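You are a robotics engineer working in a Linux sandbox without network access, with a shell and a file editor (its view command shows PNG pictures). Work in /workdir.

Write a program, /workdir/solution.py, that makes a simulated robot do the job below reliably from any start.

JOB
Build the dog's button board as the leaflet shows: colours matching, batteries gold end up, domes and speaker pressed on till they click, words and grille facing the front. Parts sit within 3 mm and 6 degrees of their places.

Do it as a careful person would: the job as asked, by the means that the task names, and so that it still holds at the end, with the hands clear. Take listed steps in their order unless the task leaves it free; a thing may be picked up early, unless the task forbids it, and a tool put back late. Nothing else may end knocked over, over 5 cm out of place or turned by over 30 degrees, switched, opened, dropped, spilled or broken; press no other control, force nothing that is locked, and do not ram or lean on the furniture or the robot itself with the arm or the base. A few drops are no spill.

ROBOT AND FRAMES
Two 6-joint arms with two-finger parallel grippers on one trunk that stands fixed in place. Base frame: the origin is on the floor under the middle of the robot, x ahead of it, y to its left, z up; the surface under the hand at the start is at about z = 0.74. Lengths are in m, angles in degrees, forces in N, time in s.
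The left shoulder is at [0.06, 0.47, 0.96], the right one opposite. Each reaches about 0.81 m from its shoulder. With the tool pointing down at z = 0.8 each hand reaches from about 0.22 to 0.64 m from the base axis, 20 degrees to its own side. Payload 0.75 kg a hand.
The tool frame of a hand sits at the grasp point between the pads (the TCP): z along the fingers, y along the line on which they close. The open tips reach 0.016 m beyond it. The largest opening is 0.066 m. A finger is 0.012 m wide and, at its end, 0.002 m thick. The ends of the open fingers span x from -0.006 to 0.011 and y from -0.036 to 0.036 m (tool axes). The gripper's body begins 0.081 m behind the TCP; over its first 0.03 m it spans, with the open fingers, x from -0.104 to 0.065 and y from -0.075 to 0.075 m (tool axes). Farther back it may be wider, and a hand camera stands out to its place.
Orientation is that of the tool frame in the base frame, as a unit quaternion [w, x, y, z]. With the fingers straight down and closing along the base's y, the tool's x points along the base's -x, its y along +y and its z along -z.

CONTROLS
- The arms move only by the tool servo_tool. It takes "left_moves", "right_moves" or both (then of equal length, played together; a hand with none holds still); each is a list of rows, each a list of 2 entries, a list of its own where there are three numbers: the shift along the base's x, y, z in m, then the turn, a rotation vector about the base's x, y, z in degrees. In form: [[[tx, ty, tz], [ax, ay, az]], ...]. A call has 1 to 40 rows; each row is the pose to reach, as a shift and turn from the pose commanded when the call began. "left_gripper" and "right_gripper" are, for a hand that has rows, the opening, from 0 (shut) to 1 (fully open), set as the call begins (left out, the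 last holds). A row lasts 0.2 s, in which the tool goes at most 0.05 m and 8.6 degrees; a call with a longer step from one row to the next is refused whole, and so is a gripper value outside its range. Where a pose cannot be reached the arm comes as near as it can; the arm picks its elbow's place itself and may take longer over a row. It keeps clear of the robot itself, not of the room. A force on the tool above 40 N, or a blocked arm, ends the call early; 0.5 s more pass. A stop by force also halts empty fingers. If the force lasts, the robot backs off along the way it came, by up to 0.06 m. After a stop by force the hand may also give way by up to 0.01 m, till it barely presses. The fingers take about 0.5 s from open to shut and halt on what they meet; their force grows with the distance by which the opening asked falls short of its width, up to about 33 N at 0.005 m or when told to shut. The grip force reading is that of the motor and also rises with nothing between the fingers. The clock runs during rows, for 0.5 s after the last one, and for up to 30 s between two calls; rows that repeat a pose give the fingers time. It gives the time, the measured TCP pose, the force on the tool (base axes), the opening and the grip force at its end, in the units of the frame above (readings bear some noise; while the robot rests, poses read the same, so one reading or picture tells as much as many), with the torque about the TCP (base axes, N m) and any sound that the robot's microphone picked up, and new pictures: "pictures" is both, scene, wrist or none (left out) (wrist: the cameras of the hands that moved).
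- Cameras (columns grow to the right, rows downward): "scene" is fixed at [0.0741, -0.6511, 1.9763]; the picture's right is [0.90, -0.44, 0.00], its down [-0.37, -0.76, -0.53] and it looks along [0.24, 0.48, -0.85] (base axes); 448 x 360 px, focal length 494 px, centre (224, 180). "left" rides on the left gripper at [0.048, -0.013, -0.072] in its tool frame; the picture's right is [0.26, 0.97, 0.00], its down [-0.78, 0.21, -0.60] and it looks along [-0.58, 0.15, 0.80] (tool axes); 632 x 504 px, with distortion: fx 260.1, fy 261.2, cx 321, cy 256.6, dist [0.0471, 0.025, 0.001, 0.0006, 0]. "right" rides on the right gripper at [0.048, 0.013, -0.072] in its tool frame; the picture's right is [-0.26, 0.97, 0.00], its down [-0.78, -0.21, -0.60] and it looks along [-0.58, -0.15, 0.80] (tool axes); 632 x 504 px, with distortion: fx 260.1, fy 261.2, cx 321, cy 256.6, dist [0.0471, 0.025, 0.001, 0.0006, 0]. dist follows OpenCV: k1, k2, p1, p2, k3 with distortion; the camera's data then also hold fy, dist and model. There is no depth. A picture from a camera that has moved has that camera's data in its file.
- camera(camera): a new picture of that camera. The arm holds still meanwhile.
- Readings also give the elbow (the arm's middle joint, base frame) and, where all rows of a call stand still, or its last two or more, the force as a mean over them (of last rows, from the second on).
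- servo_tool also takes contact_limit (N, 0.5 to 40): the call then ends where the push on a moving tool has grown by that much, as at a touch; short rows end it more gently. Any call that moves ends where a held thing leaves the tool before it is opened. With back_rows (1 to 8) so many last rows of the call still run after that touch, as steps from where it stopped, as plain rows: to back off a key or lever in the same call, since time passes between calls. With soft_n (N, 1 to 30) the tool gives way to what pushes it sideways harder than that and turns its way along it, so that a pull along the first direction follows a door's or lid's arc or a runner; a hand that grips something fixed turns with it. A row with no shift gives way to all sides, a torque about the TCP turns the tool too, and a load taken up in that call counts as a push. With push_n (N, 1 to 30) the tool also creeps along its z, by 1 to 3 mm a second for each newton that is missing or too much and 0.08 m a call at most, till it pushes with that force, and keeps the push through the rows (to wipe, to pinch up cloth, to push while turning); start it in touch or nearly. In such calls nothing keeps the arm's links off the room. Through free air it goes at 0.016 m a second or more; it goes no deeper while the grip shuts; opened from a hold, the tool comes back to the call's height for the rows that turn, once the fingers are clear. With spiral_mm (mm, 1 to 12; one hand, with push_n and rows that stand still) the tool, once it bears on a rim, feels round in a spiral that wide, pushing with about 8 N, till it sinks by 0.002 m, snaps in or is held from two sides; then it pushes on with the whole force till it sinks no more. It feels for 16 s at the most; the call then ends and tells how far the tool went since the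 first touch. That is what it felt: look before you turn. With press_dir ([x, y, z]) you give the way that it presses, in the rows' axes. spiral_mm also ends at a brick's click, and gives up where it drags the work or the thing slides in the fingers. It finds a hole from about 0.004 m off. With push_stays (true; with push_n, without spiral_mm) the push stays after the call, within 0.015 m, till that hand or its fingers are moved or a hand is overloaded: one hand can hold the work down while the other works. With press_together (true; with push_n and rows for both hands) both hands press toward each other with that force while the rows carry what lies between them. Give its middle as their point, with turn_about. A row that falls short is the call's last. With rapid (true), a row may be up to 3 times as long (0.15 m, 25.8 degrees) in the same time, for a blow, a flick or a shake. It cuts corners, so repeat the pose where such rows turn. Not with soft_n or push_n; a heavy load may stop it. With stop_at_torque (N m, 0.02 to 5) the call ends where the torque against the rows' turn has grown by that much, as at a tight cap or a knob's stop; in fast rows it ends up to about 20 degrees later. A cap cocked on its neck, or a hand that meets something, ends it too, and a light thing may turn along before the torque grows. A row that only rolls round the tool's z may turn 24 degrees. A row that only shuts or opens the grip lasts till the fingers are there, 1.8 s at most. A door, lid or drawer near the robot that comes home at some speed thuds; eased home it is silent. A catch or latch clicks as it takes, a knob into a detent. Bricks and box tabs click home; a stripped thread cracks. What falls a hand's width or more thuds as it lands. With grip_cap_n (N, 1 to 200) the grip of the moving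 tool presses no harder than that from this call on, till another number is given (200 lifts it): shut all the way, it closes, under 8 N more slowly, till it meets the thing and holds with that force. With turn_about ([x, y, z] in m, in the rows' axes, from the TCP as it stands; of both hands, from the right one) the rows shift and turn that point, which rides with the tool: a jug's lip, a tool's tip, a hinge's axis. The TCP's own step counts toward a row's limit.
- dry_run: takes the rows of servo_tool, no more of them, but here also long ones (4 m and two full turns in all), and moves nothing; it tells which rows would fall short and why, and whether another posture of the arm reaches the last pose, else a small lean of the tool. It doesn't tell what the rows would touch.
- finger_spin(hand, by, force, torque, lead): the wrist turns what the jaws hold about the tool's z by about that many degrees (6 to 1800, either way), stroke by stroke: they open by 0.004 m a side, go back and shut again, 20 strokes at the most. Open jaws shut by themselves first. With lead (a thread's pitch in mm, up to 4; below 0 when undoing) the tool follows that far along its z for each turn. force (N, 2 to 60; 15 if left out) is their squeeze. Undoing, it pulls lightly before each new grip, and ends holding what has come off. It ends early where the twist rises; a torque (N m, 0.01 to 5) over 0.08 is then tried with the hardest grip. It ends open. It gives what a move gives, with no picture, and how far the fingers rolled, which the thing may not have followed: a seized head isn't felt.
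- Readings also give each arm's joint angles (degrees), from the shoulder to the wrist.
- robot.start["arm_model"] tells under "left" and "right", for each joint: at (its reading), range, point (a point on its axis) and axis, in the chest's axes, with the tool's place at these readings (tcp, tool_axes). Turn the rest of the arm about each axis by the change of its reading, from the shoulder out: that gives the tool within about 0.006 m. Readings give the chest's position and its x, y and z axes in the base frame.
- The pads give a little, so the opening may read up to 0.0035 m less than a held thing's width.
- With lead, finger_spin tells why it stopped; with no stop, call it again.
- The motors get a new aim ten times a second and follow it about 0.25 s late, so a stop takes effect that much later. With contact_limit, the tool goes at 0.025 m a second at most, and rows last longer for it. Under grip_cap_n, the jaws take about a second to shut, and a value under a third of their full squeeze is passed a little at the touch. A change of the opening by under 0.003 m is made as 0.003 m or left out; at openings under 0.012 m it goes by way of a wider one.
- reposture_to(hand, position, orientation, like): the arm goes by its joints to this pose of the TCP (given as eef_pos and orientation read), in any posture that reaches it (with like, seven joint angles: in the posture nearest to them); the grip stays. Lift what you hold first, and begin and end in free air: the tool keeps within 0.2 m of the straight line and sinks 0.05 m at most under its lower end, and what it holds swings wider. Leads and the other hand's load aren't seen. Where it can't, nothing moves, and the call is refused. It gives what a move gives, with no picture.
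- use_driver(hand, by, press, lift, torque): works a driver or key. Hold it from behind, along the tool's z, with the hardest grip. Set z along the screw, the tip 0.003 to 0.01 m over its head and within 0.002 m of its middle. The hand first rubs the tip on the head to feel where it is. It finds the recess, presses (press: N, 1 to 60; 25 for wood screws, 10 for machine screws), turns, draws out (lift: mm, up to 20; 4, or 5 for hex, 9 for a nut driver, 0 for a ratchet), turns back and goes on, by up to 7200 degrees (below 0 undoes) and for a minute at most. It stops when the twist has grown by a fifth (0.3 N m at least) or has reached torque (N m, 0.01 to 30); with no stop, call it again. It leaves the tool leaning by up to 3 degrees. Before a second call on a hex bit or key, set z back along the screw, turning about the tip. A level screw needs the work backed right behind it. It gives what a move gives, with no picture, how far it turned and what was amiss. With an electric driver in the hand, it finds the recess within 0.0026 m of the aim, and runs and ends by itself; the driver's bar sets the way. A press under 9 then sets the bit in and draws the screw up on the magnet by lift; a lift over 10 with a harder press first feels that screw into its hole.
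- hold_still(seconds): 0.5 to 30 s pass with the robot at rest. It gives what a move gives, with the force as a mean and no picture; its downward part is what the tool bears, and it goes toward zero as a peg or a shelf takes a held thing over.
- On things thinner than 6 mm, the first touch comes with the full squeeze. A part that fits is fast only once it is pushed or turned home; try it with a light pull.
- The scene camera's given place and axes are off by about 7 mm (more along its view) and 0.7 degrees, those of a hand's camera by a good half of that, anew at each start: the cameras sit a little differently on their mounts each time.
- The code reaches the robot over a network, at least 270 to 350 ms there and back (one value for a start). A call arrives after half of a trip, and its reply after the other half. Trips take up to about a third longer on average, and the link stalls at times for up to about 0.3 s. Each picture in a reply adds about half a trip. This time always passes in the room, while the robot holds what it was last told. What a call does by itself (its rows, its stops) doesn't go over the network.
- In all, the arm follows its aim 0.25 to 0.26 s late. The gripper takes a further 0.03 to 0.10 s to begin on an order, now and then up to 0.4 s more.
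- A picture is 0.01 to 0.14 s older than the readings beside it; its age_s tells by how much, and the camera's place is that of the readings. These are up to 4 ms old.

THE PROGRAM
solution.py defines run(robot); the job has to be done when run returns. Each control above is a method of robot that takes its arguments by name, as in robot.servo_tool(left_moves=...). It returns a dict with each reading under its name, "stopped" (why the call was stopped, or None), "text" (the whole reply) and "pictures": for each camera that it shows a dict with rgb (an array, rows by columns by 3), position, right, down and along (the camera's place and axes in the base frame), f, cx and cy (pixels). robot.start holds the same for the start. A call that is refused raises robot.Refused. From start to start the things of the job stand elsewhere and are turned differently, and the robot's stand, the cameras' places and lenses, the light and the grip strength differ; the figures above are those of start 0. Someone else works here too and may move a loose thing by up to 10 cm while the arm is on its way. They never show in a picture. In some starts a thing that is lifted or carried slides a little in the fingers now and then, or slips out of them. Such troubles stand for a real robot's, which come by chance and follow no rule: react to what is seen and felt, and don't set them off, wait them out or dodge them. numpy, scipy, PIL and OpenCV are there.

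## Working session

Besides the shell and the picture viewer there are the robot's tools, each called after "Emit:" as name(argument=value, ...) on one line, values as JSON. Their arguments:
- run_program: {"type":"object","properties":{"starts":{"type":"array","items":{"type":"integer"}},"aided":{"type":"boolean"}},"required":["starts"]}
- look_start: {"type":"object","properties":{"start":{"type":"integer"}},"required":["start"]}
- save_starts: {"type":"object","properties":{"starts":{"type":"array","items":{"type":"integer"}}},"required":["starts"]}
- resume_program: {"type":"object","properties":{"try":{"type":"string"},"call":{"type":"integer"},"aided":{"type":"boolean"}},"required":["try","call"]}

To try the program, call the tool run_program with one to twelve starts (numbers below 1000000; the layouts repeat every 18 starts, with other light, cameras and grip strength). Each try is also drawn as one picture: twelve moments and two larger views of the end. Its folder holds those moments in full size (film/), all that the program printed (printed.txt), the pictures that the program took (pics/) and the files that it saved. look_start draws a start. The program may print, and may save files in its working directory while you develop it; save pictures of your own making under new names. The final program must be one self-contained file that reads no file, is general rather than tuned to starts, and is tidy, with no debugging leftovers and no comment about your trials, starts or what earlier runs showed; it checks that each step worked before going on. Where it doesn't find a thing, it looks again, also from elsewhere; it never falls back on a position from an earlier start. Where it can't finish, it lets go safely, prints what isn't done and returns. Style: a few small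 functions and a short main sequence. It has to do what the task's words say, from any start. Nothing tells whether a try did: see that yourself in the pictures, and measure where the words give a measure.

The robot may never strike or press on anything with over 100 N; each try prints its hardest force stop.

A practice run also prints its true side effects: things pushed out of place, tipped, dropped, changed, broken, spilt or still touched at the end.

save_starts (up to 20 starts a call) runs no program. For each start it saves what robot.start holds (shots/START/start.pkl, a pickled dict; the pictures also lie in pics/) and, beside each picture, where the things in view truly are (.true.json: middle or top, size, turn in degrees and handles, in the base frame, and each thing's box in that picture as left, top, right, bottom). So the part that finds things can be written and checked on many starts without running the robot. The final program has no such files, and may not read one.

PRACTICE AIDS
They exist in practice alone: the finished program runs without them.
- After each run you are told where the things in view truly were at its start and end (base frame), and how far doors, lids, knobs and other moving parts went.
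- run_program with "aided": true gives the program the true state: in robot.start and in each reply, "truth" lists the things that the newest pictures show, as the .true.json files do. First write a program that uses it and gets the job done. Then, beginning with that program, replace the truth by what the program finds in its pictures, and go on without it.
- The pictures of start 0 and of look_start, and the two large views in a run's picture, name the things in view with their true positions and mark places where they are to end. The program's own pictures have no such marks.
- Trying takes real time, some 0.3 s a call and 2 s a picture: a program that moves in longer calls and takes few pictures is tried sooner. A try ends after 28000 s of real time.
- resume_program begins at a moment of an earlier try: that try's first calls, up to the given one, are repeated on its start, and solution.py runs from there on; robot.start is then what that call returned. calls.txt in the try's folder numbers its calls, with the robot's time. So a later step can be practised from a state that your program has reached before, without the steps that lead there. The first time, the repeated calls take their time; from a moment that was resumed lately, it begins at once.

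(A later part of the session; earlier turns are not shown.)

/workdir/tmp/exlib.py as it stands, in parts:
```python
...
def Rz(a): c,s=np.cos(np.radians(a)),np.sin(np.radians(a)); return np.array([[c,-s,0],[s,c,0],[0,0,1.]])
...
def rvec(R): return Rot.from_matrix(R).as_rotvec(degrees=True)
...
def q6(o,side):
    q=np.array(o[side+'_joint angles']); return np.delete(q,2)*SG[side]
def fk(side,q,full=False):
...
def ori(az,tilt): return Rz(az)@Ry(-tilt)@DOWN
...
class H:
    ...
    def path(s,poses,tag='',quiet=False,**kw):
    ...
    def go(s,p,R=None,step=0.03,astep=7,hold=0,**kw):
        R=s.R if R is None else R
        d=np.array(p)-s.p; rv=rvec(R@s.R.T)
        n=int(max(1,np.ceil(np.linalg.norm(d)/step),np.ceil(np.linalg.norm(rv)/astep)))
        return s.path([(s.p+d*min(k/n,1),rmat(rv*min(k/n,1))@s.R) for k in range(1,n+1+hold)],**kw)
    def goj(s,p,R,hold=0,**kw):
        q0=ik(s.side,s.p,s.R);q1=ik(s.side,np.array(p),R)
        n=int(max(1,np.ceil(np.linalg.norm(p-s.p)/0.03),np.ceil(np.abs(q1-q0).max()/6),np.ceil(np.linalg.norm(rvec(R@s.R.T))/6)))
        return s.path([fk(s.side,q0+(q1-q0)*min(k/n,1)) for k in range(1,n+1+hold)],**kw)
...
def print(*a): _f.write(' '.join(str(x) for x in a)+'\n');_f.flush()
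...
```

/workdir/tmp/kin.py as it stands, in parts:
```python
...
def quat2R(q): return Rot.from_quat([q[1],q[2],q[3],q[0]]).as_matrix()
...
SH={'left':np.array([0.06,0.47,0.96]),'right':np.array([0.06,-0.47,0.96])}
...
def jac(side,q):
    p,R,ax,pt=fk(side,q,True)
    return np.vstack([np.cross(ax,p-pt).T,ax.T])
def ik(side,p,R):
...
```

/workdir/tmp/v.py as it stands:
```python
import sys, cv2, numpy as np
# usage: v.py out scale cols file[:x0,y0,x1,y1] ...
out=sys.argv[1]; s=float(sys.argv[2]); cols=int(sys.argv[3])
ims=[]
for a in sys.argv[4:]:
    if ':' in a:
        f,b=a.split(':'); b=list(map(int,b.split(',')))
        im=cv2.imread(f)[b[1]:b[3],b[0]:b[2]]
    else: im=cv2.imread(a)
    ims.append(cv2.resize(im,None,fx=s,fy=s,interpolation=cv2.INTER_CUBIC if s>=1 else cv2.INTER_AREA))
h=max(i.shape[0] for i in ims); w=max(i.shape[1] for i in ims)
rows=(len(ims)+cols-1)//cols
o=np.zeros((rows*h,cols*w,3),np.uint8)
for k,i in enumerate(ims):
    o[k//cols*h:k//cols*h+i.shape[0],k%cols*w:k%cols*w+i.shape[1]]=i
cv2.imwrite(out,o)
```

View /workdir/tmp/a.png

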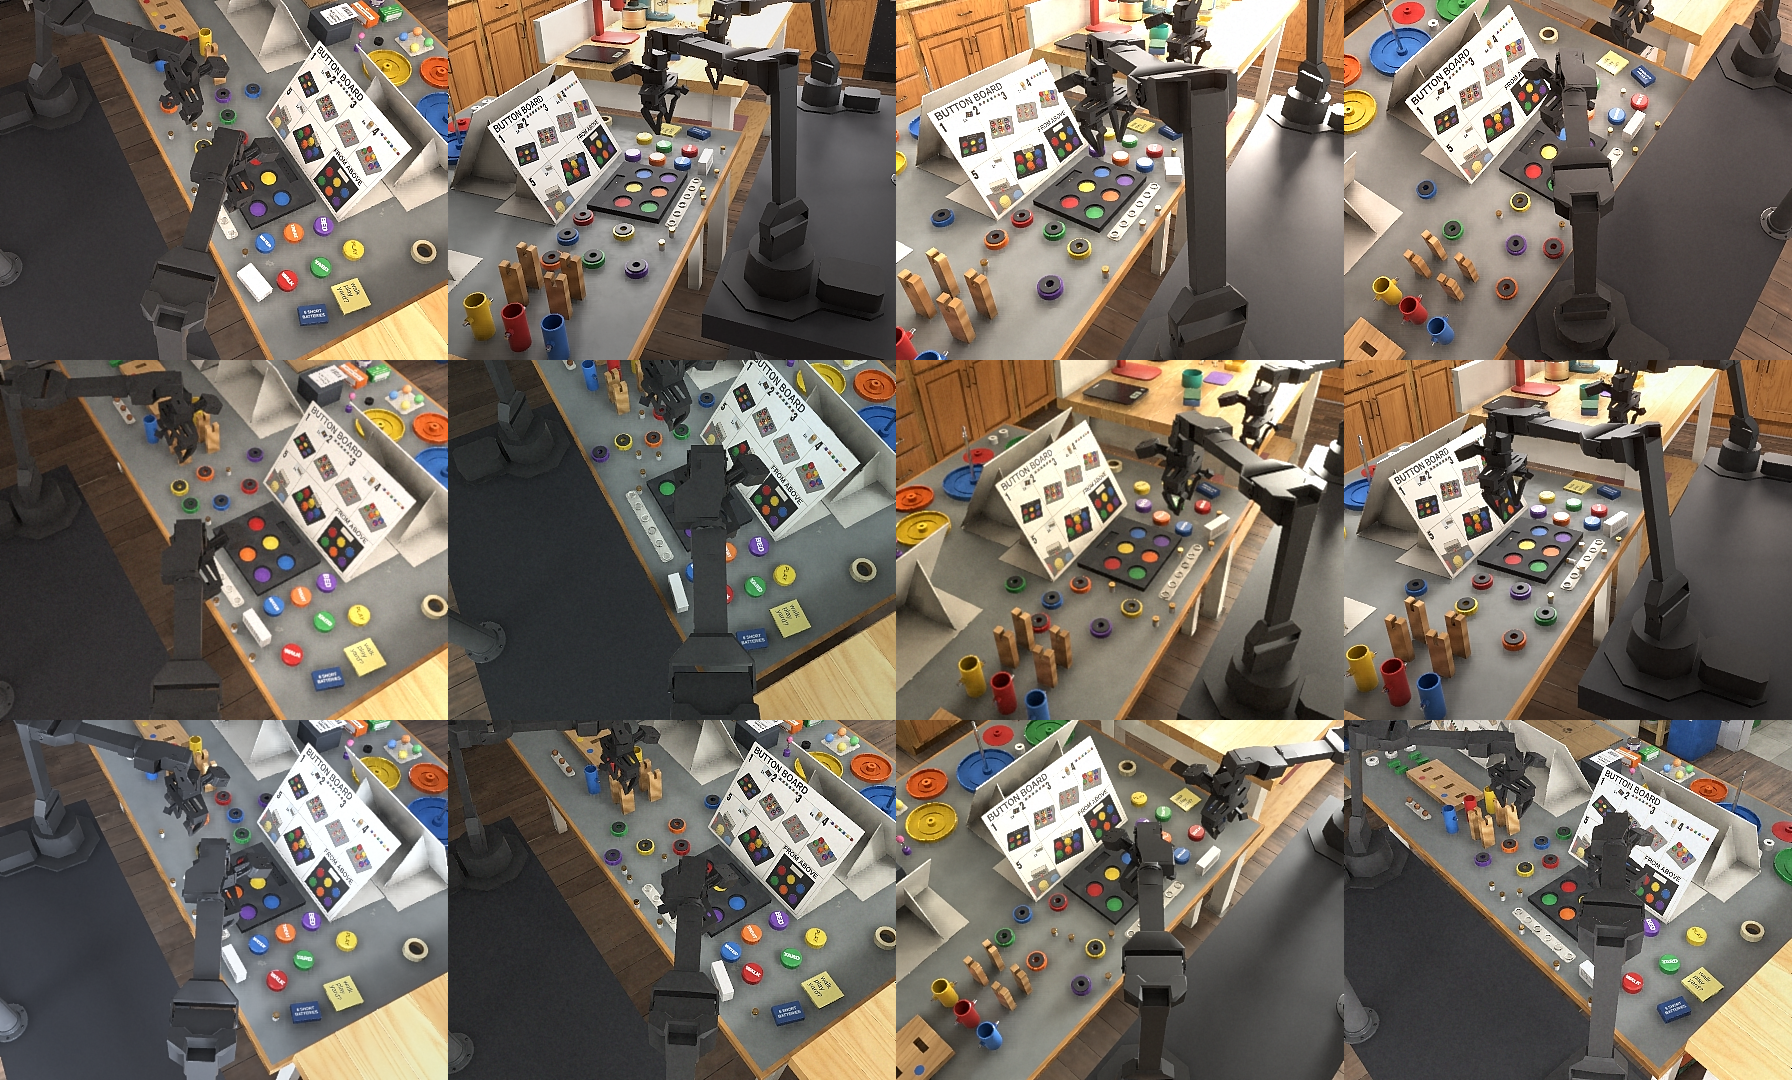

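```bash
cd /workdir && python3 tmp/v.py tmp/b.png 0.9 3 runs/005_start0/pics/032_right.png runs/005_start0/pics/035_right.png runs/005_start0/pics/038_right.png runs/005_start0/pics/058_left.png runs/005_start0/pics/060_left.png runs/005_start0/pics/061_left.png; cat shots/0/pics/000_scene.true.json | head -60
```

```text
{"time_s": 0.0, "things": [{"name": "button board", "centre": [0.52, -0.01, 0.749], "size": [0.25, 0.21, 0.018], "yaw": -90.0, "tilt": 0, "foot_top_z": [0.74, 0.758], "box": [230, 136, 316, 230]}, {"name": "red button base", "centre": [0.528, 0.161, 0.75], "size": [0.054, 0.054, 0.021], "yaw": -83.0, "tilt": 0, "foot_top_z": [0.74, 0.761], "box": [239, 130, 248, 145]}, {"name": "short battery", "centre": [0.423, 0.262, 0.753], "size": [0.016, 0.016, 0.027], "yaw": 5.0, "tilt": 0, "foot_top_z": [0.74, 0.767], "box": [192, 122, 197, 131]}, {"name": "yellow button base", "centre": [0.413, 0.175, 0.75], "size": [0.054, 0.054, 0.021], "yaw": -7.0, "tilt": 0, "foot_top_z": [0.74, 0.761], "box": [195, 140, 212, 153]}, {"name": "short battery", "centre": [0.322, 0.044, 0.753], "size": [0.016, 0.016, 0.027], "yaw": -102.0, "tilt": 0, "foot_top_z": [0.74, 0.767], "box": [191, 187, 197, 196]}, {"name": "blue button base", "centre": [0.66, 0.317, 0.75], "size": [0.054, 0.054, 0.021], "yaw": -119.0, "tilt": 0, "foot_top_z": [0.74, 0.761], "box": [245, 83, 261, 98]}, {"name": "short battery", "centre": [0.464, 0.242, 0.753], "size": [0.016, 0.016, 0.027], "yaw": -163.0, "tilt": 0, "foot_top_z": [0.74, 0.767], "box": [207, 122, 212, 131]}, {"name": "green button base", "centre": [0.536, 0.253, 0.75], "size": [0.054, 0.054, 0.021], "yaw": -150.0, "tilt": 0, "foot_top_z": [0.74, 0.761], "box": [220, 109, 236, 125]}, {"name": "short battery", "centre": [0.342, 0.262, 0.753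], "size": [0.016, 0.016, 0.027], "yaw": -103.0, "tilt": 0, "foot_top_z": [0.74, 0.767], "box": [168, 131, 174, 140]}, {"name": "orange button base", "centre": [0.384, 0.379, 0.75], "size": [0.054, 0.054, 0.021], "yaw": 113.0, "tilt": 0, "foot_top_z": [0.74, 0.761], "box": [161, 98, 177, 114]}, {"name": "short battery", "centre": [0.47, 0.168, 0.753], "size": [0.016, 0.016, 0.027], "yaw": -21.0, "tilt": 0, "foot_top_z": [0.74, 0.767]}, {"name": "purple button base", "centre": [0.561, 0.341, 0.75], "size": [0.054, 0.054, 0.021], "yaw": -2.0, "tilt": 0, "foot_top_z": [0.74, 0.761], "box": [215, 88, 231, 103]}, {"name": "short battery", "centre": [0.365, -0.192, 0.753], "size": [0.016, 0.016, 0.027], "yaw": 132.0, "tilt": 0, "foot_top_z": [0.74, 0.767], "box": [242, 248, 248, 258]}, {"name": "red dome", "centre": [0.428, -0.309, 0.751], "size": [0.054, 0.054, 0.022], "yaw": -78.0, "tilt": 0, "foot_top_z": [0.74, 0.762], "box": [277, 270, 298, 292]}, {"name": "yellow dome", "centre": [0.632, -0.312, 0.751], "size": [0.054, 0.054, 0.022], "yaw": -115.0, "tilt": 0, "foot_top_z": [0.74, 0.762], "box": [342, 240, 364, 261]}, {"name": "blue dome", "centre": [0.428, -0.189, 0.751], "size": [0.054, 0.054, 0.022], "yaw": -79.0, "tilt": 0, "foot_top_z": [0.74, 0.762], "box": [255, 233, 275, 254]}]}
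```

View /workdir/tmp/b.png

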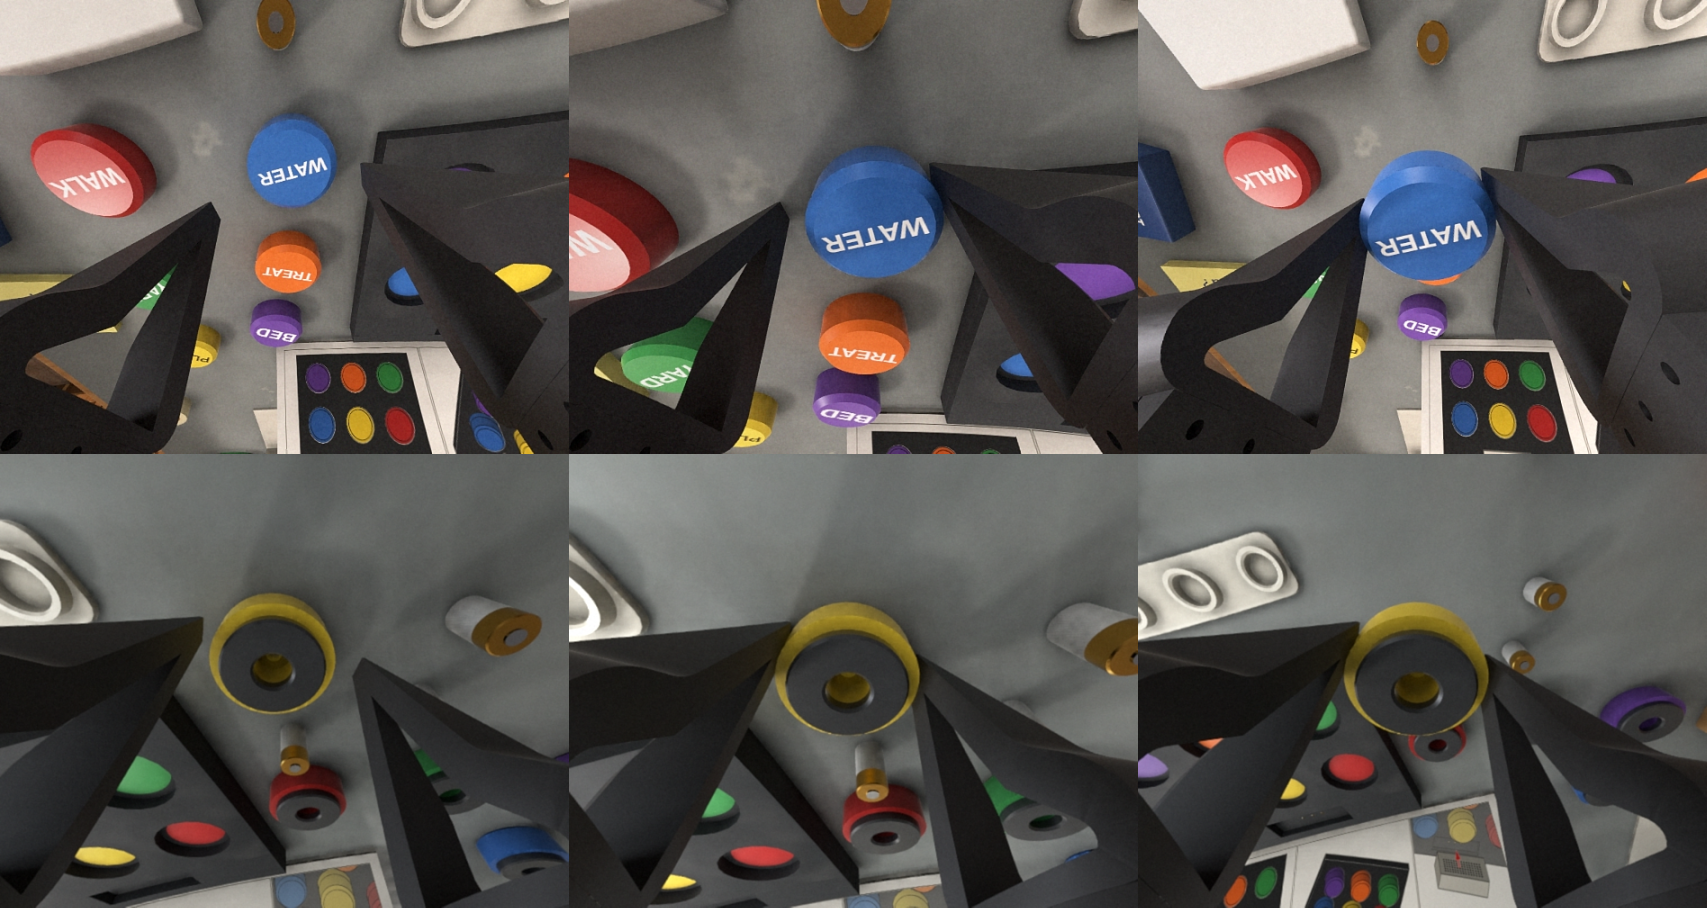

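```bash
cd /workdir && cat > tmp/bn1.py <<'E'
import sys;sys.path.insert(0,'tmp')
from kin import *
import pickle,json,glob
np.set_printoptions(precision=2,suppress=True,linewidth=200)
for st in (0,3):
  L=pickle.load(open(f'runs/003_start{st}/log.pkl','rb'))
  for side in('left','right'):
    E=[];T=[];Q=[]
    for o in L:
        if o['side']!=side: continue
        qc=ik(side,*o['cmd']);q=ik(side,np.array(o[side+'_eef_pos']),quat2R(o[side+'_orientation']))
        if qc is None or q is None: continue
        w=np.r_[o[side+'_force'],o[side+'_moment']]
        E.append(qc-q);T.append(jac(side,q).T@w);Q.append(q)
    E=np.array(E);T=np.array(T);Q=np.array(Q)
    print(st,side,len(E))
    for j in range(6):
        A=np.c_[T[:,j],np.ones(len(T))];x=np.linalg.lstsq(A,E[:,j],rcond=None)[0]
        print('  J',j+1,'deg/Nm,off',x,'res',np.std(E[:,j]-A@x).round(3),'sd',np.std(E[:,j]).round(2),'tau rng',np.percentile(T[:,j],[5,95]))
for s in range(18):
    T={}
    for f in glob.glob(f'shots/{s}/pics/*.true.json'):
        for t in json.load(open(f))['things']: T[(t['name'],tuple(t['centre']))]=t
    b=[t for t in T.values() if t['name']=='button board'][0]
    c=np.array(b['centre'][:2])
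    so=[c+[x,y] for x in(0.018,-0.06) for y in(.078,0,-.078)]
    print(s,c*1000,b['foot_top_z'],'L',np.array([np.hypot(*(p-SH['left'][:2]))*1000 for p in so]).round(),'R',np.array([np.hypot(*(p-SH['right'][:2]))*1000 for p in so]).round(),[(t['name'][:7],t['tilt']) for t in T.values() if t['tilt']])
E
python3 tmp/bn1.py
```

```text
0 left 70
  J 1 deg/Nm,off [-0.07 -0.46] res 0.217 sd 0.22 tau rng [-1.05  0.56]
  J 2 deg/Nm,off [ 0.41 -0.6 ] res 0.916 sd 0.95 tau rng [-0.69  1.2 ]
  J 3 deg/Nm,off [-0.17 -0.  ] res 0.718 sd 0.81 tau rng [-2.7   2.78]
  J 4 deg/Nm,off [1.96 1.  ] res 1.086 sd 1.11 tau rng [-0.17  0.21]
  J 5 deg/Nm,off [ 0.08 -0.74] res 0.885 sd 0.89 tau rng [-1.92  1.87]
  J 6 deg/Nm,off [ 4.71 -0.66] res 1.142 sd 1.15 tau rng [-0.06  0.05]
0 right 70
  J 1 deg/Nm,off [-0.03  0.37] res 0.257 sd 0.26 tau rng [-1.19  0.56]
  J 2 deg/Nm,off [ 0.34 -0.64] res 1.068 sd 1.09 tau rng [-0.43  1.66]
  J 3 deg/Nm,off [-0.24 -0.15] res 0.73 sd 0.92 tau rng [-3.01  3.21]
  J 4 deg/Nm,off [ 0.07 -0.76] res 1.222 sd 1.22 tau rng [-0.21  0.3 ]
  J 5 deg/Nm,off [ 0.17 -0.39] res 0.897 sd 0.94 tau rng [-1.99  2.45]
  J 6 deg/Nm,off [5.92 0.64] res 1.243 sd 1.25 tau rng [-0.05  0.04]
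3 left 70
  J 1 deg/Nm,off [-0.3  -0.43] res 0.257 sd 0.27 tau rng [-0.35  0.45]
  J 2 deg/Nm,off [-0.04  0.07] res 0.783 sd 0.78 tau rng [-0.43  1.08]
  J 3 deg/Nm,off [-0.2   0.28] res 0.439 sd 0.57 tau rng [-2.16  2.84]
  J 4 deg/Nm,off [0.61 0.92] res 0.434 sd 0.44 tau rng [-0.17  0.2 ]
  J 5 deg/Nm,off [ 0.11 -0.89] res 0.651 sd 0.66 tau rng [-1.43  1.65]
  J 6 deg/Nm,off [-0.98 -0.88] res 0.45 sd 0.45 tau rng [-0.04  0.06]
3 right 70
  J 1 deg/Nm,off [-0.05  0.31] res 0.225 sd 0.23 tau rng [-0.61  0.55]
  J 2 deg/Nm,off [ 0.13 -0.56] res 0.97 sd 0.98 tau rng [-0.81  1.93]
  J 3 deg/Nm,off [-0.19 -0.18] res 0.549 sd 0.71 tau rng [-2.9   3.51]
  J 4 deg/Nm,off [-0.14 -0.75] res 0.621 sd 0.62 tau rng [-0.19  0.22]
  J 5 deg/Nm,off [ 0.05 -0.43] res 0.755 sd 0.76 tau rng [-2.06  2.39]
  J 6 deg/Nm,off [-3.88  0.47] res 0.679 sd 0.69 tau rng [-0.04  0.04]
0 [520. -10.] [0.74, 0.758] L [625. 677. 735. 567. 625. 687.] R [720. 663. 612. 670. 610. 553.] []
1 [499. 133.] [0.74, 0.758] L [525. 568. 617. 459. 507. 562.] R [820. 757. 696. 779. 712. 648.] []
2 [501.  83.] [0.74, 0.758] L [553. 600. 653. 491. 543. 601.] R [780. 719. 661. 737. 672. 609.] []
3 [405.  94.] [0.74, 0.758] L [470. 523. 581. 412. 472. 536.] R [738. 671. 607. 702. 632. 563.] []
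4 [570.  90.] [0.74, 0.758] L [608. 651. 699. 542. 589. 642.] R [828. 770. 715. 781. 718. 659.] []
5 [420. 140.] [0.74, 0.758] L [454. 502. 556. 392. 446. 506.] R [785. 718. 653. 751. 680. 611.] []
6 [520. 140.] [0.74, 0.758] L [540. 581. 628. 473. 519. 571.] R [838. 775. 715. 796. 729. 666.] []
7 [520. 140.] [0.74, 0.758] L [540. 581. 628. 473. 519. 571.] R [838. 775. 715. 796. 729. 666.] [('short b', 90)]
8 [511. 136.] [0.74, 0.758] L [534. 576. 624. 467. 514. 568.] R [829. 766. 706. 788. 721. 657.] []
9 [570.  90.] [0.74, 0.758] L [608. 651. 699. 542. 589. 642.] R [828. 770. 715. 781. 718. 659.] []
10 [521.  31.] [0.74, 0.758] L [600. 650. 705. 540. 595. 654.] R [751. 693. 639. 704. 642. 583.] [('short b', 90)]
11 [466.  -5.] [0.74, 0.758] L [581. 637. 697. 527. 588. 652.] R [689. 629. 574. 644. 580. 519.] []
12 [520. 140.] [0.74, 0.758] L [540. 581. 628. 473. 519. 571.] R [838. 775. 715. 796. 729. 666.] [('short b', 90)]
13 [520.  40.] [0.74, 0.758] L [594. 643. 698. 533. 587. 647.] R [758. 699. 644. 711. 648. 589.] []
14 [459.  88.] [0.74, 0.758] L [516. 566. 621. 455. 511. 571.] R [761. 697. 636. 721. 653. 588.] []
15 [468. 102.] [0.74, 0.758] L [515. 563. 617. 453. 506. 566.] R [777. 713. 652. 737. 670. 604.] []
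16 [520.  47.] [0.74, 0.758] L [589. 638. 692. 528. 582. 641.] R [763. 704. 649. 717. 654. 594.] []
17 [420.  40.] [0.74, 0.758] L [517. 573. 633. 462. 524. 590.] R [699. 635. 574. 660. 592. 526.] []
```

```bash
cd /workdir && cat > tmp/bn2.py <<'E'
import sys;sys.path.insert(0,'tmp')
import pickle,cv2,numpy as np
L=pickle.load(open('runs/003_start0/log.pkl','rb'))
l=[o for o in L if o['tag']=='fing']
print([(o['side'],o[o['side']+'_opening']) for o in l])
ims=[cv2.resize(o['pictures'][o['side']]['rgb'][:,:,::-1],None,fx=.6,fy=.6,interpolation=cv2.INTER_AREA) for o in l]
n=len(ims)//2
cv2.imwrite('tmp/a.png',np.vstack([np.hstack(ims[:n]),np.hstack(ims[n:2*n])]))
print(L[5]['text'])
print({k:v for k,v in L[5].items() if k not in('pictures','text','truth','cmd')})
print({k:v for k,v in l[0]['pictures'][l[0]['side']].items() if k!='rgb'})
E
python3 tmp/bn2.py; cat tmp/an2.py; grep -n "fing" -B3 -A3 runs/003_start0/solution.py 2>/dev/null | head -40; ls runs/003_start0
```

```text
[('left', 0.0659), ('left', 0.0529), ('left', 0.0331), ('left', 0.0169), ('left', 0.0), ('left', 0.0659), ('right', 0.0659), ('right', 0.0529), ('right', 0.0331), ('right', 0.0169), ('right', 0.0), ('right', 0.0659)]
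clock: 22.8
left_eef_pos: [0.4718, 0.0019, 0.8449]
left_orientation: [-0.013, -0.434, 0.873, -0.221]
left_force: [5.0, -5.3, -2.7]
left_moment: [0.02, -0.1, -0.01]
left_opening: 0.0659
left_gripper_force: 0.1
left_joint angles: [45.8, 46.5, 0.0, 62.6, 12.3, 47.5, 92.1]
left_elbow: [0.2401, 0.2851, 1.1229]
right_eef_pos: [0.3598, -0.4703, 1.0204]
right_orientation: [-0.007, 0.002, 1.0, 0.007]
right_force: [2.5, 0.1, -0.2]
right_moment: [-0.01, 0.07, -0.03]
right_opening: 0.0659
right_gripper_force: 0.1
right_joint angles: [-0.6, -10.1, 0.0, 108.8, 0.8, 82.1, -0.6]
right_elbow: [0.0659, -0.4701, 1.266]
left joints allow a turn about the tool's z of: [260.0, -80.0]
chest position: [0.0, -0.0, 0.9602]
chest axes: [[1.0, 0.0, 0.0], [0.0, 1.0, 0.0], [0.0, 0.0, 1.0]]
{'side': 'left', 'tag': 'cal', 'stopped': None, 'clock': 22.8, 'left_eef_pos': [0.4718, 0.0019, 0.8449], 'left_orientation': [-0.013, -0.434, 0.873, -0.221], 'left_force': [5.0, -5.3, -2.7], 'left_moment': [0.02, -0.1, -0.01], 'left_opening': 0.0659, 'left_gripper_force': 0.1, 'left_joint angles': [45.8, 46.5, 0.0, 62.6, 12.3, 47.5, 92.1], 'left_elbow': [0.2401, 0.2851, 1.1229], 'right_eef_pos': [0.3598, -0.4703, 1.0204], 'right_orientation': [-0.007, 0.002, 1.0, 0.007], 'right_force': [2.5, 0.1, -0.2], 'right_moment': [-0.01, 0.07, -0.03], 'right_opening': 0.0659, 'right_gripper_force': 0.1, 'right_joint angles': [-0.6, -10.1, 0.0, 108.8, 0.8, 82.1, -0.6], 'right_elbow': [0.0659, -0.4701, 1.266], "left joints allow a turn about the tool's z of": [260.0, -80.0], 'chest position': [0.0, -0.0, 0.9602], 'chest axes': [[1.0, 0.0, 0.0], [0.0, 1.0, 0.0], [0.0, 0.0, 1.0]]}
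{'position': array([0.3278, 0.1679, 1.015 ]), 'right': array([ 0.5258,  0.8505, -0.0072]), 'down': array([ 0.7035, -0.4302,  0.5657]), 'along': array([ 0.4781, -0.3025, -0.8246]), 'f': 260.1, 'cx': 321.0, 'cy': 256.6, 'fy': 261.2, 'dist': array([0.0471, 0.025 , 0.001 , 0.0006, 0.    ]), 'model': 'radial', 'age_s': 0.111}
import sys;sys.path.insert(0,'tmp')
from vis import *
import pickle,itertools
np.set_printoptions(precision=2,suppress=True,linewidth=200)
SOCK={'red':(1,1),'yellow':(1,0),'blue':(1,-1),'green':(0,1),'orange':(0,0),'purple':(0,-1)}
def sock(b,yaw,c,g): return np.array([b[0],b[1],0])+Rz(yaw)@np.array([g[0]+SOCK[c][0]*g[1],SOCK[c][1]*g[2],g[3]])
G=np.array([-0.06,0.075,0.075,0.75,0.0235])
def chroma(I): return I.max(-1)-I.min(-1)
def discscore(c):
    def f(a,b,a1,b1): return (a1-b1).max(-1)*classes(a)[c]*(chroma(b)<0.5*chroma(a))
    return f
def coarse(v,b,yaw):
    cl=classes(v.rgb);pts=[];X=[]
    cand={}
    for c in SOCK:
        n,lab,st,ce=cv2.connectedComponentsWithStats(cl[c].astype(np.uint8))
        Xc=sock(b,yaw,c,G);u=v.proj(Xc);A=cv2.contourArea(v.proj(circle(Xc,G[4])[0]).astype(np.float32))
        k=[i for i in range(1,n) if 0.55*A<st[i,4]<1.6*A and np.linalg.norm(ce[i]-u)<50]
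        if k: X.append(Xc);pts.append(ce[min(k,key=lambda i:np.linalg.norm(ce[i]-u))])
    if len(X)<4: return False
    X=np.array(X);pts=np.array(pts)
    r=least_squares(lambda x:np.r_[(v.proj(X,rmat(x[:3])@v.R0,v.c0+x[3:]/1000)-pts).ravel(),x/10],np.zeros(6),loss='soft_l1')
    v.R=rmat(r.x[:3])@v.R0;v.c=v.c0+r.x[3:]/1000
    return True
def refine(v,b,yaw,G,rngs=(5,3,2)):
    for rng in rngs:
        D=[]
        for c in SOCK:
            C=sock(b,yaw,c,G);X,T=circle(C,G[4]);e,n,w=edges(v,X,T,rng,discscore(c))
            d=v.c-X;top=X+d*(0.008/d[:,2:]);k=(w>15)&(np.linalg.norm((top-C)[:,:2],axis=1)<0.027)
            D.append((X[k],e[k],n[k],np.repeat([SOCK[c]],k.sum(),0),(X[k]-C)/G[4]))
        X,e,n,ij,u=[np.concatenate(x) for x in zip(*D)]
        R0,c0=v.R,v.c
        r=least_squares(lambda x:((v.proj(X,rmat(x[:3])@R0,c0+x[3:]/1000)-e)*n).sum(1),np.zeros(6),loss='cauchy',f_scale=0.4)
        v.R=rmat(r.x[:3])@R0;v.c=c0+r.x[3:]/1000
    v.D=(e,n,ij,u);v.res=np.median(np.abs(r.fun))
    return v.res,len(X)
if __name__=='__main__':
  VS={}
  for st in (0,3,11,13):
    L=pickle.load(open(f'runs/003_start{st}/log.pkl','rb'));T=L[0]['truth'][0];b=T['centre'];yaw=T['yaw']+90
    VS[st]=[]
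    for o in L:
        if o['tag']!='cal':continue
        v=View(o['pictures'][o['side']]);v.o=o;v.b=b;v.yaw=yaw
        if coarse(v,b,yaw): refine(v,b,yaw,G);VS[st].append(v)
    for it in range(3):
        vs=[v for v in VS[st] if len(v.D[0])>120]
        def res(x):
            out=[]
            for i,v in enumerate(vs):
                e,n,ij,u=v.D;p=x[5+6*i:11+6*i]
                X=np.array([b[0],b[1],0])+np.c_[G[0]+ij[:,0]*x[0]/1000,ij[:,1]*G[2],0*ij[:,0]+G[3]]@Rz(yaw).T+u*x[1]/1000
                out.append(((v.proj(X,rmat(p[:3])@v.R,v.c+p[3:]/1000)+x[2:4]-e)*n).sum(1)+x[4])
            return np.concatenate(out)
        from scipy.sparse import lil_matrix
        S=lil_matrix((sum(len(v.D[0]) for v in vs),5+6*len(vs)));k=0
        for i,v in enumerate(vs): m=len(v.D[0]);S[k:k+m,:5]=1;S[k:k+m,5+6*i:11+6*i]=1;k+=m
        r=least_squares(res,np.r_[G[1]*1000,G[4]*1000,0,0,0,np.zeros(6*len(vs))],jac_sparsity=S,loss='cauchy',f_scale=0.4,x_scale='jac',max_nfev=30)
        G[1]=r.x[0]/1000;G[4]=r.x[1]/1000
        print(st,len(vs),r.x[:5],np.median(np.abs(r.fun)))
        for v in VS[st]: refine(v,b,yaw,G,(3,2))
  pickle.dump(VS,open('tmp/vs.pkl','wb'))
97-        p=np.array([b[0]-0.15,b[1]+(0.15 if s=='left' else -0.15),0.95])
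98-        a.goj(p,ori(heading(s,p),0))
99-        for g in (1,0.8,0.5,0.25,0,1):
100:            a.go(p,grip=g,hold=4,pictures='wrist',tag='fing')
101-        # friction test
102-        for k in range(30):
103-            a.go(a.p+rng.normal(0,0.004,3),rmat(rng.normal(0,1,3))@a.R,hold=1,tag='fric',quiet=True)
calls.txt
film
film.png
log.pkl
pics
printed.txt
solution.py
```

View /workdir/tmp/a.png

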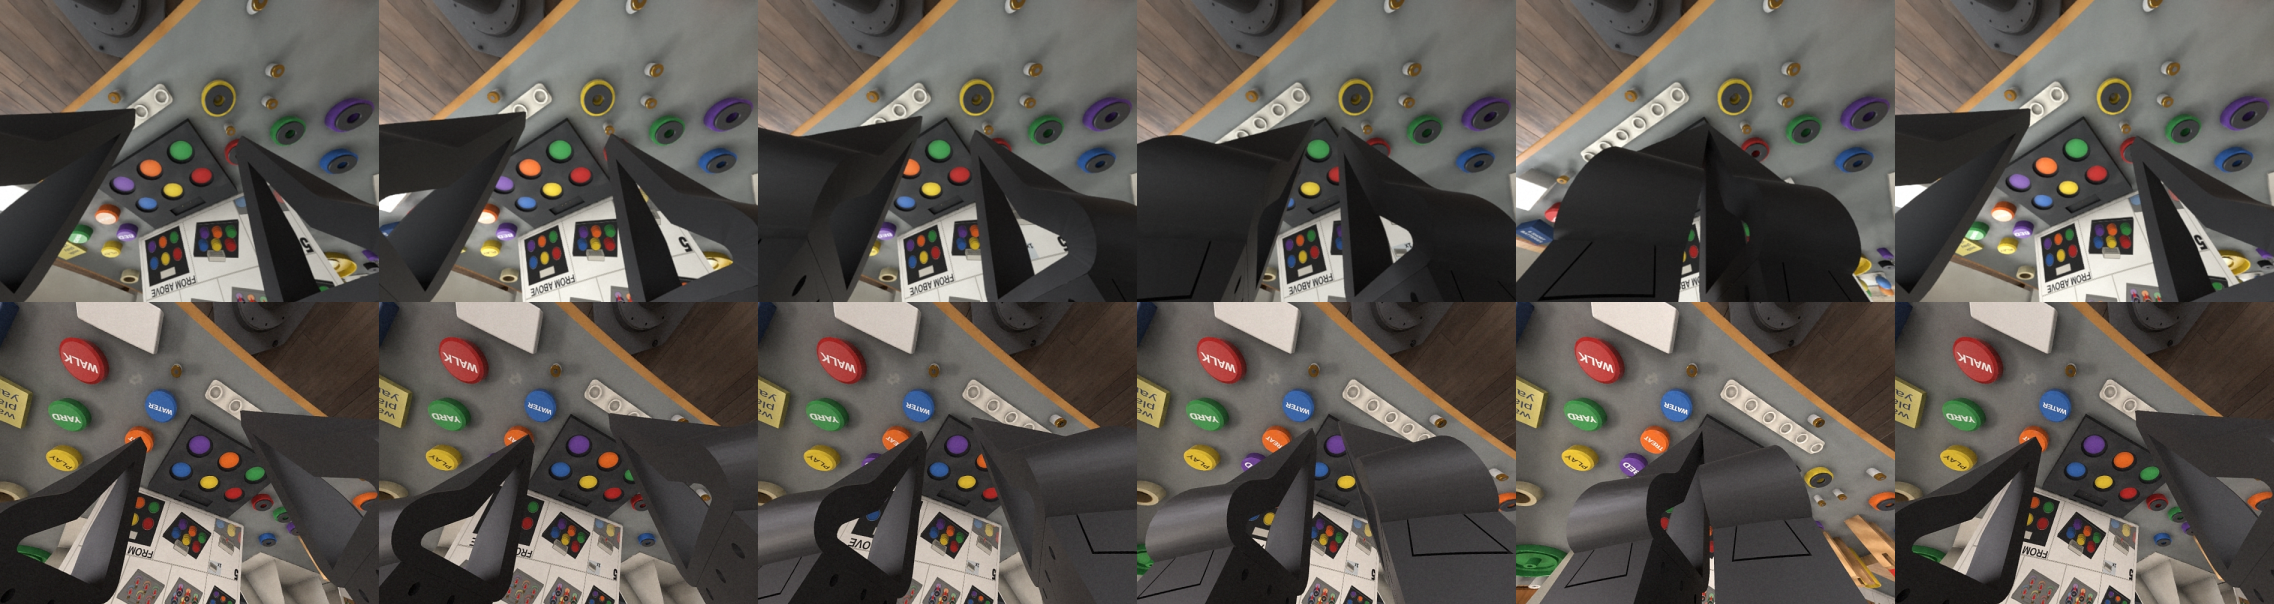

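```bash
cd /workdir && cat tmp/exlib.py > solution.py && cat >> solution.py <<'E'
np.set_printoptions(precision=2,suppress=True,linewidth=200)
def rq(o,s):
    q=q6(o,s);p=np.array(o[s+'_eef_pos'])
    J=np.radians(jac(s,q))[:3]*1000
    return q+np.linalg.solve(J.T@J/.3**2+np.eye(6)/.04**2,J.T@(p-fk(s,q)[0])*1000/.3**2)
def extra(o): return [l for l in o['text'].split('\n') if not l.startswith(('left_','right_','chest','clock')) and 'joints allow' not in l]
def run(robot):
    L=H(robot,'left');R=H(robot,'right');s='left'
    R.goj(np.array([0.33,-0.47,1.0]),ori(0,0),quiet=True)
    P=np.array([0.46,0.0,0.86]);Ro=ori(-45,25)
    L.goj(P,Ro,quiet=True)
    q=Rot.from_matrix(Ro).as_quat()
    print('before',rq(L.last,s)-ik(s,P,Ro))
    o=robot.reposture_to(hand=s,position=list(P),orientation=[q[3],q[0],q[1],q[2]]);print('repo',o['clock'],rq(o,s)-ik(s,P,Ro),extra(o))
    try:
        o=robot.dry_run(left_moves=[[[0.5,0,0],[0,0,0]]]);print('dry',o['text'][:900],list(o))
    except Exception as e: print('dry',e)
    q0=ik(s,P,Ro)
    def to(qs,**kw):
        o=L.path([fk(s,q) for q in qs],quiet=True,**kw);return o
    for sg in (1,-1):
        v=sg*np.array([1,1,-1,1,1,1.])
        to([q0-v*k for k in (1,2,3,4)]);o=to([q0-v*k for k in (3,2,1,0)])
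        print('arrive',sg,o['clock'],rq(o,s)-q0)
        for t in (.5,.5,1,2,4,8,16):
            o=robot.hold_still(seconds=t);print(' hold',o['clock'],rq(o,s)-q0,o['left_force'])
        for k in (1,2,3,4,5,6,8,10,12,14,16,18,20,22,24,26,28):
            o=to([q0-v*k*0.1]);print(' back',k,o['clock'],rq(o,s)-q0,'rel',rq(o,s)-q0+v*k*.1)
    # contact with the table
    P=np.array([0.33,0.18,0.80]);Ro=ori(-45,0)
    L.goj(P+[0,0,.08],Ro,grip=0,quiet=True);L.go(P,Ro,tag='above')
    def show(t,o): print(t,o['clock'],np.array(o['left_eef_pos'])*1000,o['left_force'],o['stopped'],extra(o))
    def rel(d,n=1,**kw): return robot.servo_tool(left_moves=[[[x*(k+1)/n/1000 for x in d],[0,0,0]] for k in range(n)],**kw)
    show('touch',rel([0,0,-70],20,contact_limit=5))
    show('zero',rel([0,0,0],3))
    for k in range(8): show('down2',rel([0,0,-2],1))
    show('up',rel([0,0,56],4))
    show('down',rel([0,0,-20],4))
    show('push',rel([0,0,0],20,push_n=10))
    show('zero',rel([0,0,0],3))
    show('push',rel([0,0,0],20,push_n=25))
    show('zero',rel([0,0,0],3))
    show('up',rel([0,0,50],4))
    show('down',rel([0,0,-30],4))
    show('spiral',rel([0,0,0],2,push_n=10,spiral_mm=3,press_dir=[0,0,-1]))
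    show('up',rel([0,0,50],4))
E
```

```text
(no output)
```

Emit:
run_program(starts=[0], aided=true)

```text
start 0: the program crashed; ended at 66 s after 31 calls; force stops 0; side effects: none; picture: runs/006_start0/film.png
truly, at the start (base frame, m): button board middle [0.52, -0.01, 0.749], turned -90.0 degrees; red button base middle [0.528, 0.161, 0.75], turned -83.0 degrees; short battery middle [0.423, 0.262, 0.753], turned 5.0 degrees; yellow button base middle [0.413, 0.175, 0.75], turned -7.0 degrees; short battery middle [0.322, 0.044, 0.753], turned -102.0 degrees; blue button base middle [0.66, 0.317, 0.75], turned -119.0 degrees; short battery middle [0.464, 0.242, 0.753], turned -163.0 degrees; green button base middle [0.536, 0.253, 0.75], turned -150.0 degrees; short battery middle [0.342, 0.262, 0.753], turned -103.0 degrees; orange button base middle [0.384, 0.379, 0.75], turned 113.0 degrees; short battery middle [0.47, 0.168, 0.753], turned -21.0 degrees; purple button base middle [0.561, 0.341, 0.75], turned -2.0 degrees; short battery middle [0.365, -0.192, 0.753], turned 132.0 degrees; red dome middle [0.428, -0.309, 0.751], turned -78.0 degrees; yellow dome middle [0.632, -0.312, 0.751], turned -115.0 degrees; blue dome middle [0.428, -0.189, 0.751], turned -79.0 degrees
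truly, at the end (base frame, m): button board middle [0.52, -0.01, 0.749], turned -90.0 degrees; red button base middle [0.528, 0.161, 0.75], turned -83.0 degrees; short battery middle [0.423, 0.262, 0.753], turned 5.0 degrees; yellow button base middle [0.413, 0.175, 0.75], turned -7.0 degrees; short battery middle [0.322, 0.044, 0.753], turned -102.0 degrees; blue button base middle [0.66, 0.317, 0.75], turned -119.0 degrees; short battery middle [0.464, 0.242, 0.753], turned -163.0 degrees; green button base middle [0.536, 0.253, 0.75], turned -150.0 degrees; short battery middle [0.342, 0.262, 0.753], turned -103.0 degrees; orange button base middle [0.384, 0.379, 0.75], turned 113.0 degrees; short battery middle [0.47, 0.168, 0.753], turned -21.0 degrees; purple button base middle [0.561, 0.341, 0.75], turned -2.0 degrees; short battery middle [0.365, -0.192, 0.753], turned 132.0 degrees; red dome middle [0.428, -0.309, 0.751], turned -78.0 degrees; yellow dome middle [0.632, -0.312, 0.751], turned -115.0 degrees; blue dome middle [0.428, -0.189, 0.751], turned -79.0 degrees
Traceback (most recent call last):
  File "solution.py", line 107, in run
    to([q0-v*k for k in (1,2,3,4)]);o=to([q0-v*k for k in (3,2,1,0)])
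    ~~^^^^^^^^^^^^^^^^^^^^^^^^^^^^^
  File "solution.py", line 104, in to
    o=L.path([fk(s,q) for q in qs],quiet=True,**kw);return o
  File "solution.py", line 53, in path
    o=s.r.servo_tool(**{s.side+'_moves':rows},**kw)
Refused: row 1 steps farther than a row can; nothing moved
```

```bash
cd /workdir && cat runs/006_start0/dbg.txt
```

```text
before [ 0.39 -0.59  1.23 -1.72 -0.02  1.58]
repo 6.7 [ 0.15  0.48  0.7  -0.3  -0.03  0.38] []
dry left hand would fall short: row 1 (row 1: joint 2 at its end (1 is at the shoulder); short by 0.399 m and 0.0 degrees; no clear posture reaches the last pose from here) ['stopped', 'text', 'left hand would fall short', 'truth', 'pictures']
arrive 1 10.2 [-0.07  0.39  0.6  -0.21  0.26 -0.22]
 hold 11.5 [-0.06  0.5   0.4  -0.11  0.46 -0.22] [-6.1, 7.6, -0.2]
 hold 12.8 [-0.06  0.58  0.3  -0.11  0.46 -0.22] [-5.7, 6.5, -0.6]
 hold 14.6 [-0.06  0.61  0.22 -0.11  0.47 -0.22] [-3.8, 5.5, 0.0]
 hold 17.4 [-0.05  0.66  0.17 -0.1   0.55 -0.22] [-3.5, 5.2, 1.1]
 hold 22.2 [ 0.01  0.69  0.1  -0.11  0.56 -0.22] [-3.1, 3.8, 1.3]
 hold 31.0 [ 0.    0.86 -0.   -0.01  0.57 -0.12] [-2.3, 2.4, 0.8]
 hold 47.8 [ 0.01  0.99 -0.01 -0.01  0.65 -0.12] [-1.6, 0.8, 0.8]
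 back 1 48.8 [-0.06  1.   -0.01 -0.01  0.65 -0.12] rel [ 0.04  1.1  -0.11  0.09  0.75 -0.02]
 back 2 49.8 [-0.17  1.01  0.21 -0.01 -0.04 -0.32] rel [ 0.03  1.21  0.01  0.19  0.16 -0.12]
 back 3 50.8 [-0.2   1.01  0.33 -0.02 -0.03 -0.32] rel [ 0.1   1.31  0.03  0.28  0.27 -0.02]
 back 4 51.8 [-0.28  1.01  0.42 -0.21 -0.03 -0.32] rel [0.12 1.41 0.02 0.19 0.37 0.08]
 back 5 52.8 [-0.49  1.02  0.43 -0.21 -0.02 -0.52] rel [ 0.01  1.52 -0.07  0.29  0.48 -0.02]
 back 6 53.8 [-0.59  0.98  0.49 -0.31 -0.04 -0.62] rel [ 0.01  1.58 -0.11  0.29  0.56 -0.02]
 back 8 54.8 [-0.67  1.01  1.31 -0.71 -0.94 -0.62] rel [ 0.13  1.81  0.51  0.09 -0.14  0.18]
 back 10 55.8 [-0.9   1.    1.32 -0.72 -1.02 -0.82] rel [ 0.1   2.    0.32  0.28 -0.02  0.18]
 back 12 56.8 [-0.99  1.    1.29 -1.01 -0.94 -0.82] rel [0.21 2.2  0.09 0.19 0.26 0.38]
 back 14 57.8 [-1.19  0.98  1.3  -1.41 -0.84 -0.82] rel [ 0.21  2.38 -0.1  -0.01  0.56  0.58]
 back 16 58.8 [-1.49  0.98  1.4  -1.31 -1.33 -1.72] rel [ 0.11  2.58 -0.2   0.29  0.27 -0.12]
 back 18 59.8 [-1.68  0.96  1.57 -1.41 -1.55 -1.82] rel [ 0.12  2.76 -0.23  0.39  0.25 -0.02]
 back 20 60.9 [-1.85  0.76  2.29 -2.   -2.03 -2.02] rel [ 0.15  2.76  0.29 -0.   -0.03 -0.02]
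 back 22 62.0 [-2.18  0.67  2.29 -2.01 -2.04 -2.12] rel [0.02 2.87 0.09 0.19 0.16 0.08]
 back 24 63.3 [-2.36  0.48  2.41 -2.51 -2.23 -2.22] rel [ 0.04  2.88  0.01 -0.11  0.17  0.18]
 back 26 64.3 [-2.59  0.41  2.52 -2.31 -2.43 -2.52] rel [ 0.01  3.01 -0.08  0.29  0.17  0.08]
 back 28 65.5 [-2.66  0.11  2.71 -2.91 -2.53 -2.62] rel [ 0.14  2.91 -0.09 -0.11  0.27  0.18]
```

```bash
cd /workdir && cat tmp/exlib.py > solution.py && cat >> solution.py <<'E'
np.set_printoptions(precision=1,suppress=True,linewidth=200)
def extra(o): return [l for l in o['text'].split('\n') if not l.startswith(('left_','right_','chest','clock')) and 'joints allow' not in l]
def run(robot):
    L=H(robot,'left');R=H(robot,'right');s='left'
    R.goj(np.array([0.33,-0.47,1.0]),ori(0,0),quiet=True)
    rng=np.random.default_rng(0)
    def err(o,az): return np.r_[Rz(-az)@(np.array(o['left_eef_pos'])-L.p)*1000,Rz(-az)@rvec(quat2R(o['left_orientation'])@L.R.T)]
    for P,az,t in (([0.42,0.08,0.82],-47,0),([0.47,0.0,0.82],-49,18),([0.49,-0.07,0.82],-51,33)):
        P=np.array(P);Ro=ori(az,t);print(P*1000,t,ik(s,P,Ro))
        L.goj(P+[0,0,.03],Ro,quiet=True)
        q=Rot.from_matrix(Ro).as_quat()
        robot.reposture_to(hand=s,position=list(L.p),orientation=[q[3],q[0],q[1],q[2]])
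        for rep in range(7):
            p=P+np.r_[rng.normal(0,0.0015,2),0]
            o=L.path([(p+[0,0,z/1000],Ro) for z in (25,50,50,35,20,10,5,0)],quiet=True);e1=err(o,az)
            o=L.path([(p+[0,0,z/1000],Ro) for z in (-4,-8)],quiet=True);e2=err(o,az)
            o=L.path([(p+[0,0,z/1000],Ro) for z in (-10,-12)],quiet=True);e3=err(o,az)
            print(e1,e2,e3)
        m0=np.array(o['left_eef_pos'])
        for rep in range(8):
            d=np.r_[rng.normal(0,0.0015,2),-0.001]
            o=L.path([(L.p+d,Ro)],quiet=True);m=np.array(o['left_eef_pos'])
            print('  step',Rz(-az)@d*1000,Rz(-az)@(m-m0)*1000,err(o,az));m0=m
        L.go(P+[0,0,.04],quiet=True)
    P=np.array([0.33,0.18,0.80]);Ro=ori(-45,0)
    L.goj(P+[0,0,.08],Ro,grip=0,quiet=True);L.go(P,Ro,tag='above')
    def show(t,o): print(t,o['clock'],np.array(o['left_eef_pos'])*1000,o['left_force'],o['stopped'],extra(o))
    def rel(d,n=1,**kw): return robot.servo_tool(left_moves=[[[x*(k+1)/n/1000 for x in d],[0,0,0]] for k in range(n)],**kw)
    show('touch',rel([0,0,-70],20,contact_limit=5))
    show('zero',rel([0,0,0],3))
    for k in range(8): show('down2',rel([0,0,-2],1))
    show('up',rel([0,0,76],4))
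    show('down',rel([0,0,-40],4))
    show('push',rel([0,0,0],20,push_n=10))
    show('zero',rel([0,0,0],3))
    show('push',rel([0,0,0],20,push_n=25))
    show('zero',rel([0,0,0],3))
    show('up',rel([0,0,70],4))
    show('down',rel([0,0,-50],4))
    show('spiral',rel([0,0,0],2,push_n=10,spiral_mm=3,press_dir=[0,0,-1]))
    show('up',rel([0,0,50],4))
E
```

```text
(no output)
```

Emit:
run_program(starts=[0], aided=true)

```text
start 0: the program ran to its end; ended at 198 s after 119 calls; force stops 0; side effects: none; picture: runs/007_start0/film.png
truly, at the start (base frame, m): button board middle [0.52, -0.01, 0.749], turned -90.0 degrees; red button base middle [0.528, 0.161, 0.75], turned -83.0 degrees; short battery middle [0.423, 0.262, 0.753], turned 5.0 degrees; yellow button base middle [0.413, 0.175, 0.75], turned -7.0 degrees; short battery middle [0.322, 0.044, 0.753], turned -102.0 degrees; blue button base middle [0.66, 0.317, 0.75], turned -119.0 degrees; short battery middle [0.464, 0.242, 0.753], turned -163.0 degrees; green button base middle [0.536, 0.253, 0.75], turned -150.0 degrees; short battery middle [0.342, 0.262, 0.753], turned -103.0 degrees; orange button base middle [0.384, 0.379, 0.75], turned 113.0 degrees; short battery middle [0.47, 0.168, 0.753], turned -21.0 degrees; purple button base middle [0.561, 0.341, 0.75], turned -2.0 degrees; short battery middle [0.365, -0.192, 0.753], turned 132.0 degrees; red dome middle [0.428, -0.309, 0.751], turned -78.0 degrees; yellow dome middle [0.632, -0.312, 0.751], turned -115.0 degrees; blue dome middle [0.428, -0.189, 0.751], turned -79.0 degrees
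truly, at the end (base frame, m): button board middle [0.52, -0.01, 0.749], turned -90.0 degrees; red button base middle [0.528, 0.161, 0.75], turned -83.0 degrees; short battery middle [0.423, 0.262, 0.753], turned 5.0 degrees; yellow button base middle [0.413, 0.175, 0.75], turned -7.0 degrees; short battery middle [0.322, 0.044, 0.753], turned -102.0 degrees; blue button base middle [0.66, 0.317, 0.75], turned -119.0 degrees; short battery middle [0.464, 0.242, 0.753], turned -163.0 degrees; green button base middle [0.536, 0.253, 0.75], turned -150.0 degrees; short battery middle [0.342, 0.262, 0.753], turned -103.0 degrees; orange button base middle [0.384, 0.379, 0.75], turned 113.0 degrees; short battery middle [0.47, 0.168, 0.753], turned -21.0 degrees; purple button base middle [0.561, 0.341, 0.75], turned -2.0 degrees; short battery middle [0.365, -0.192, 0.753], turned 132.0 degrees; red dome middle [0.428, -0.309, 0.751], turned -78.0 degrees; yellow dome middle [0.632, -0.312, 0.751], turned -115.0 degrees; blue dome middle [0.428, -0.189, 0.751], turned -79.0 degrees
```

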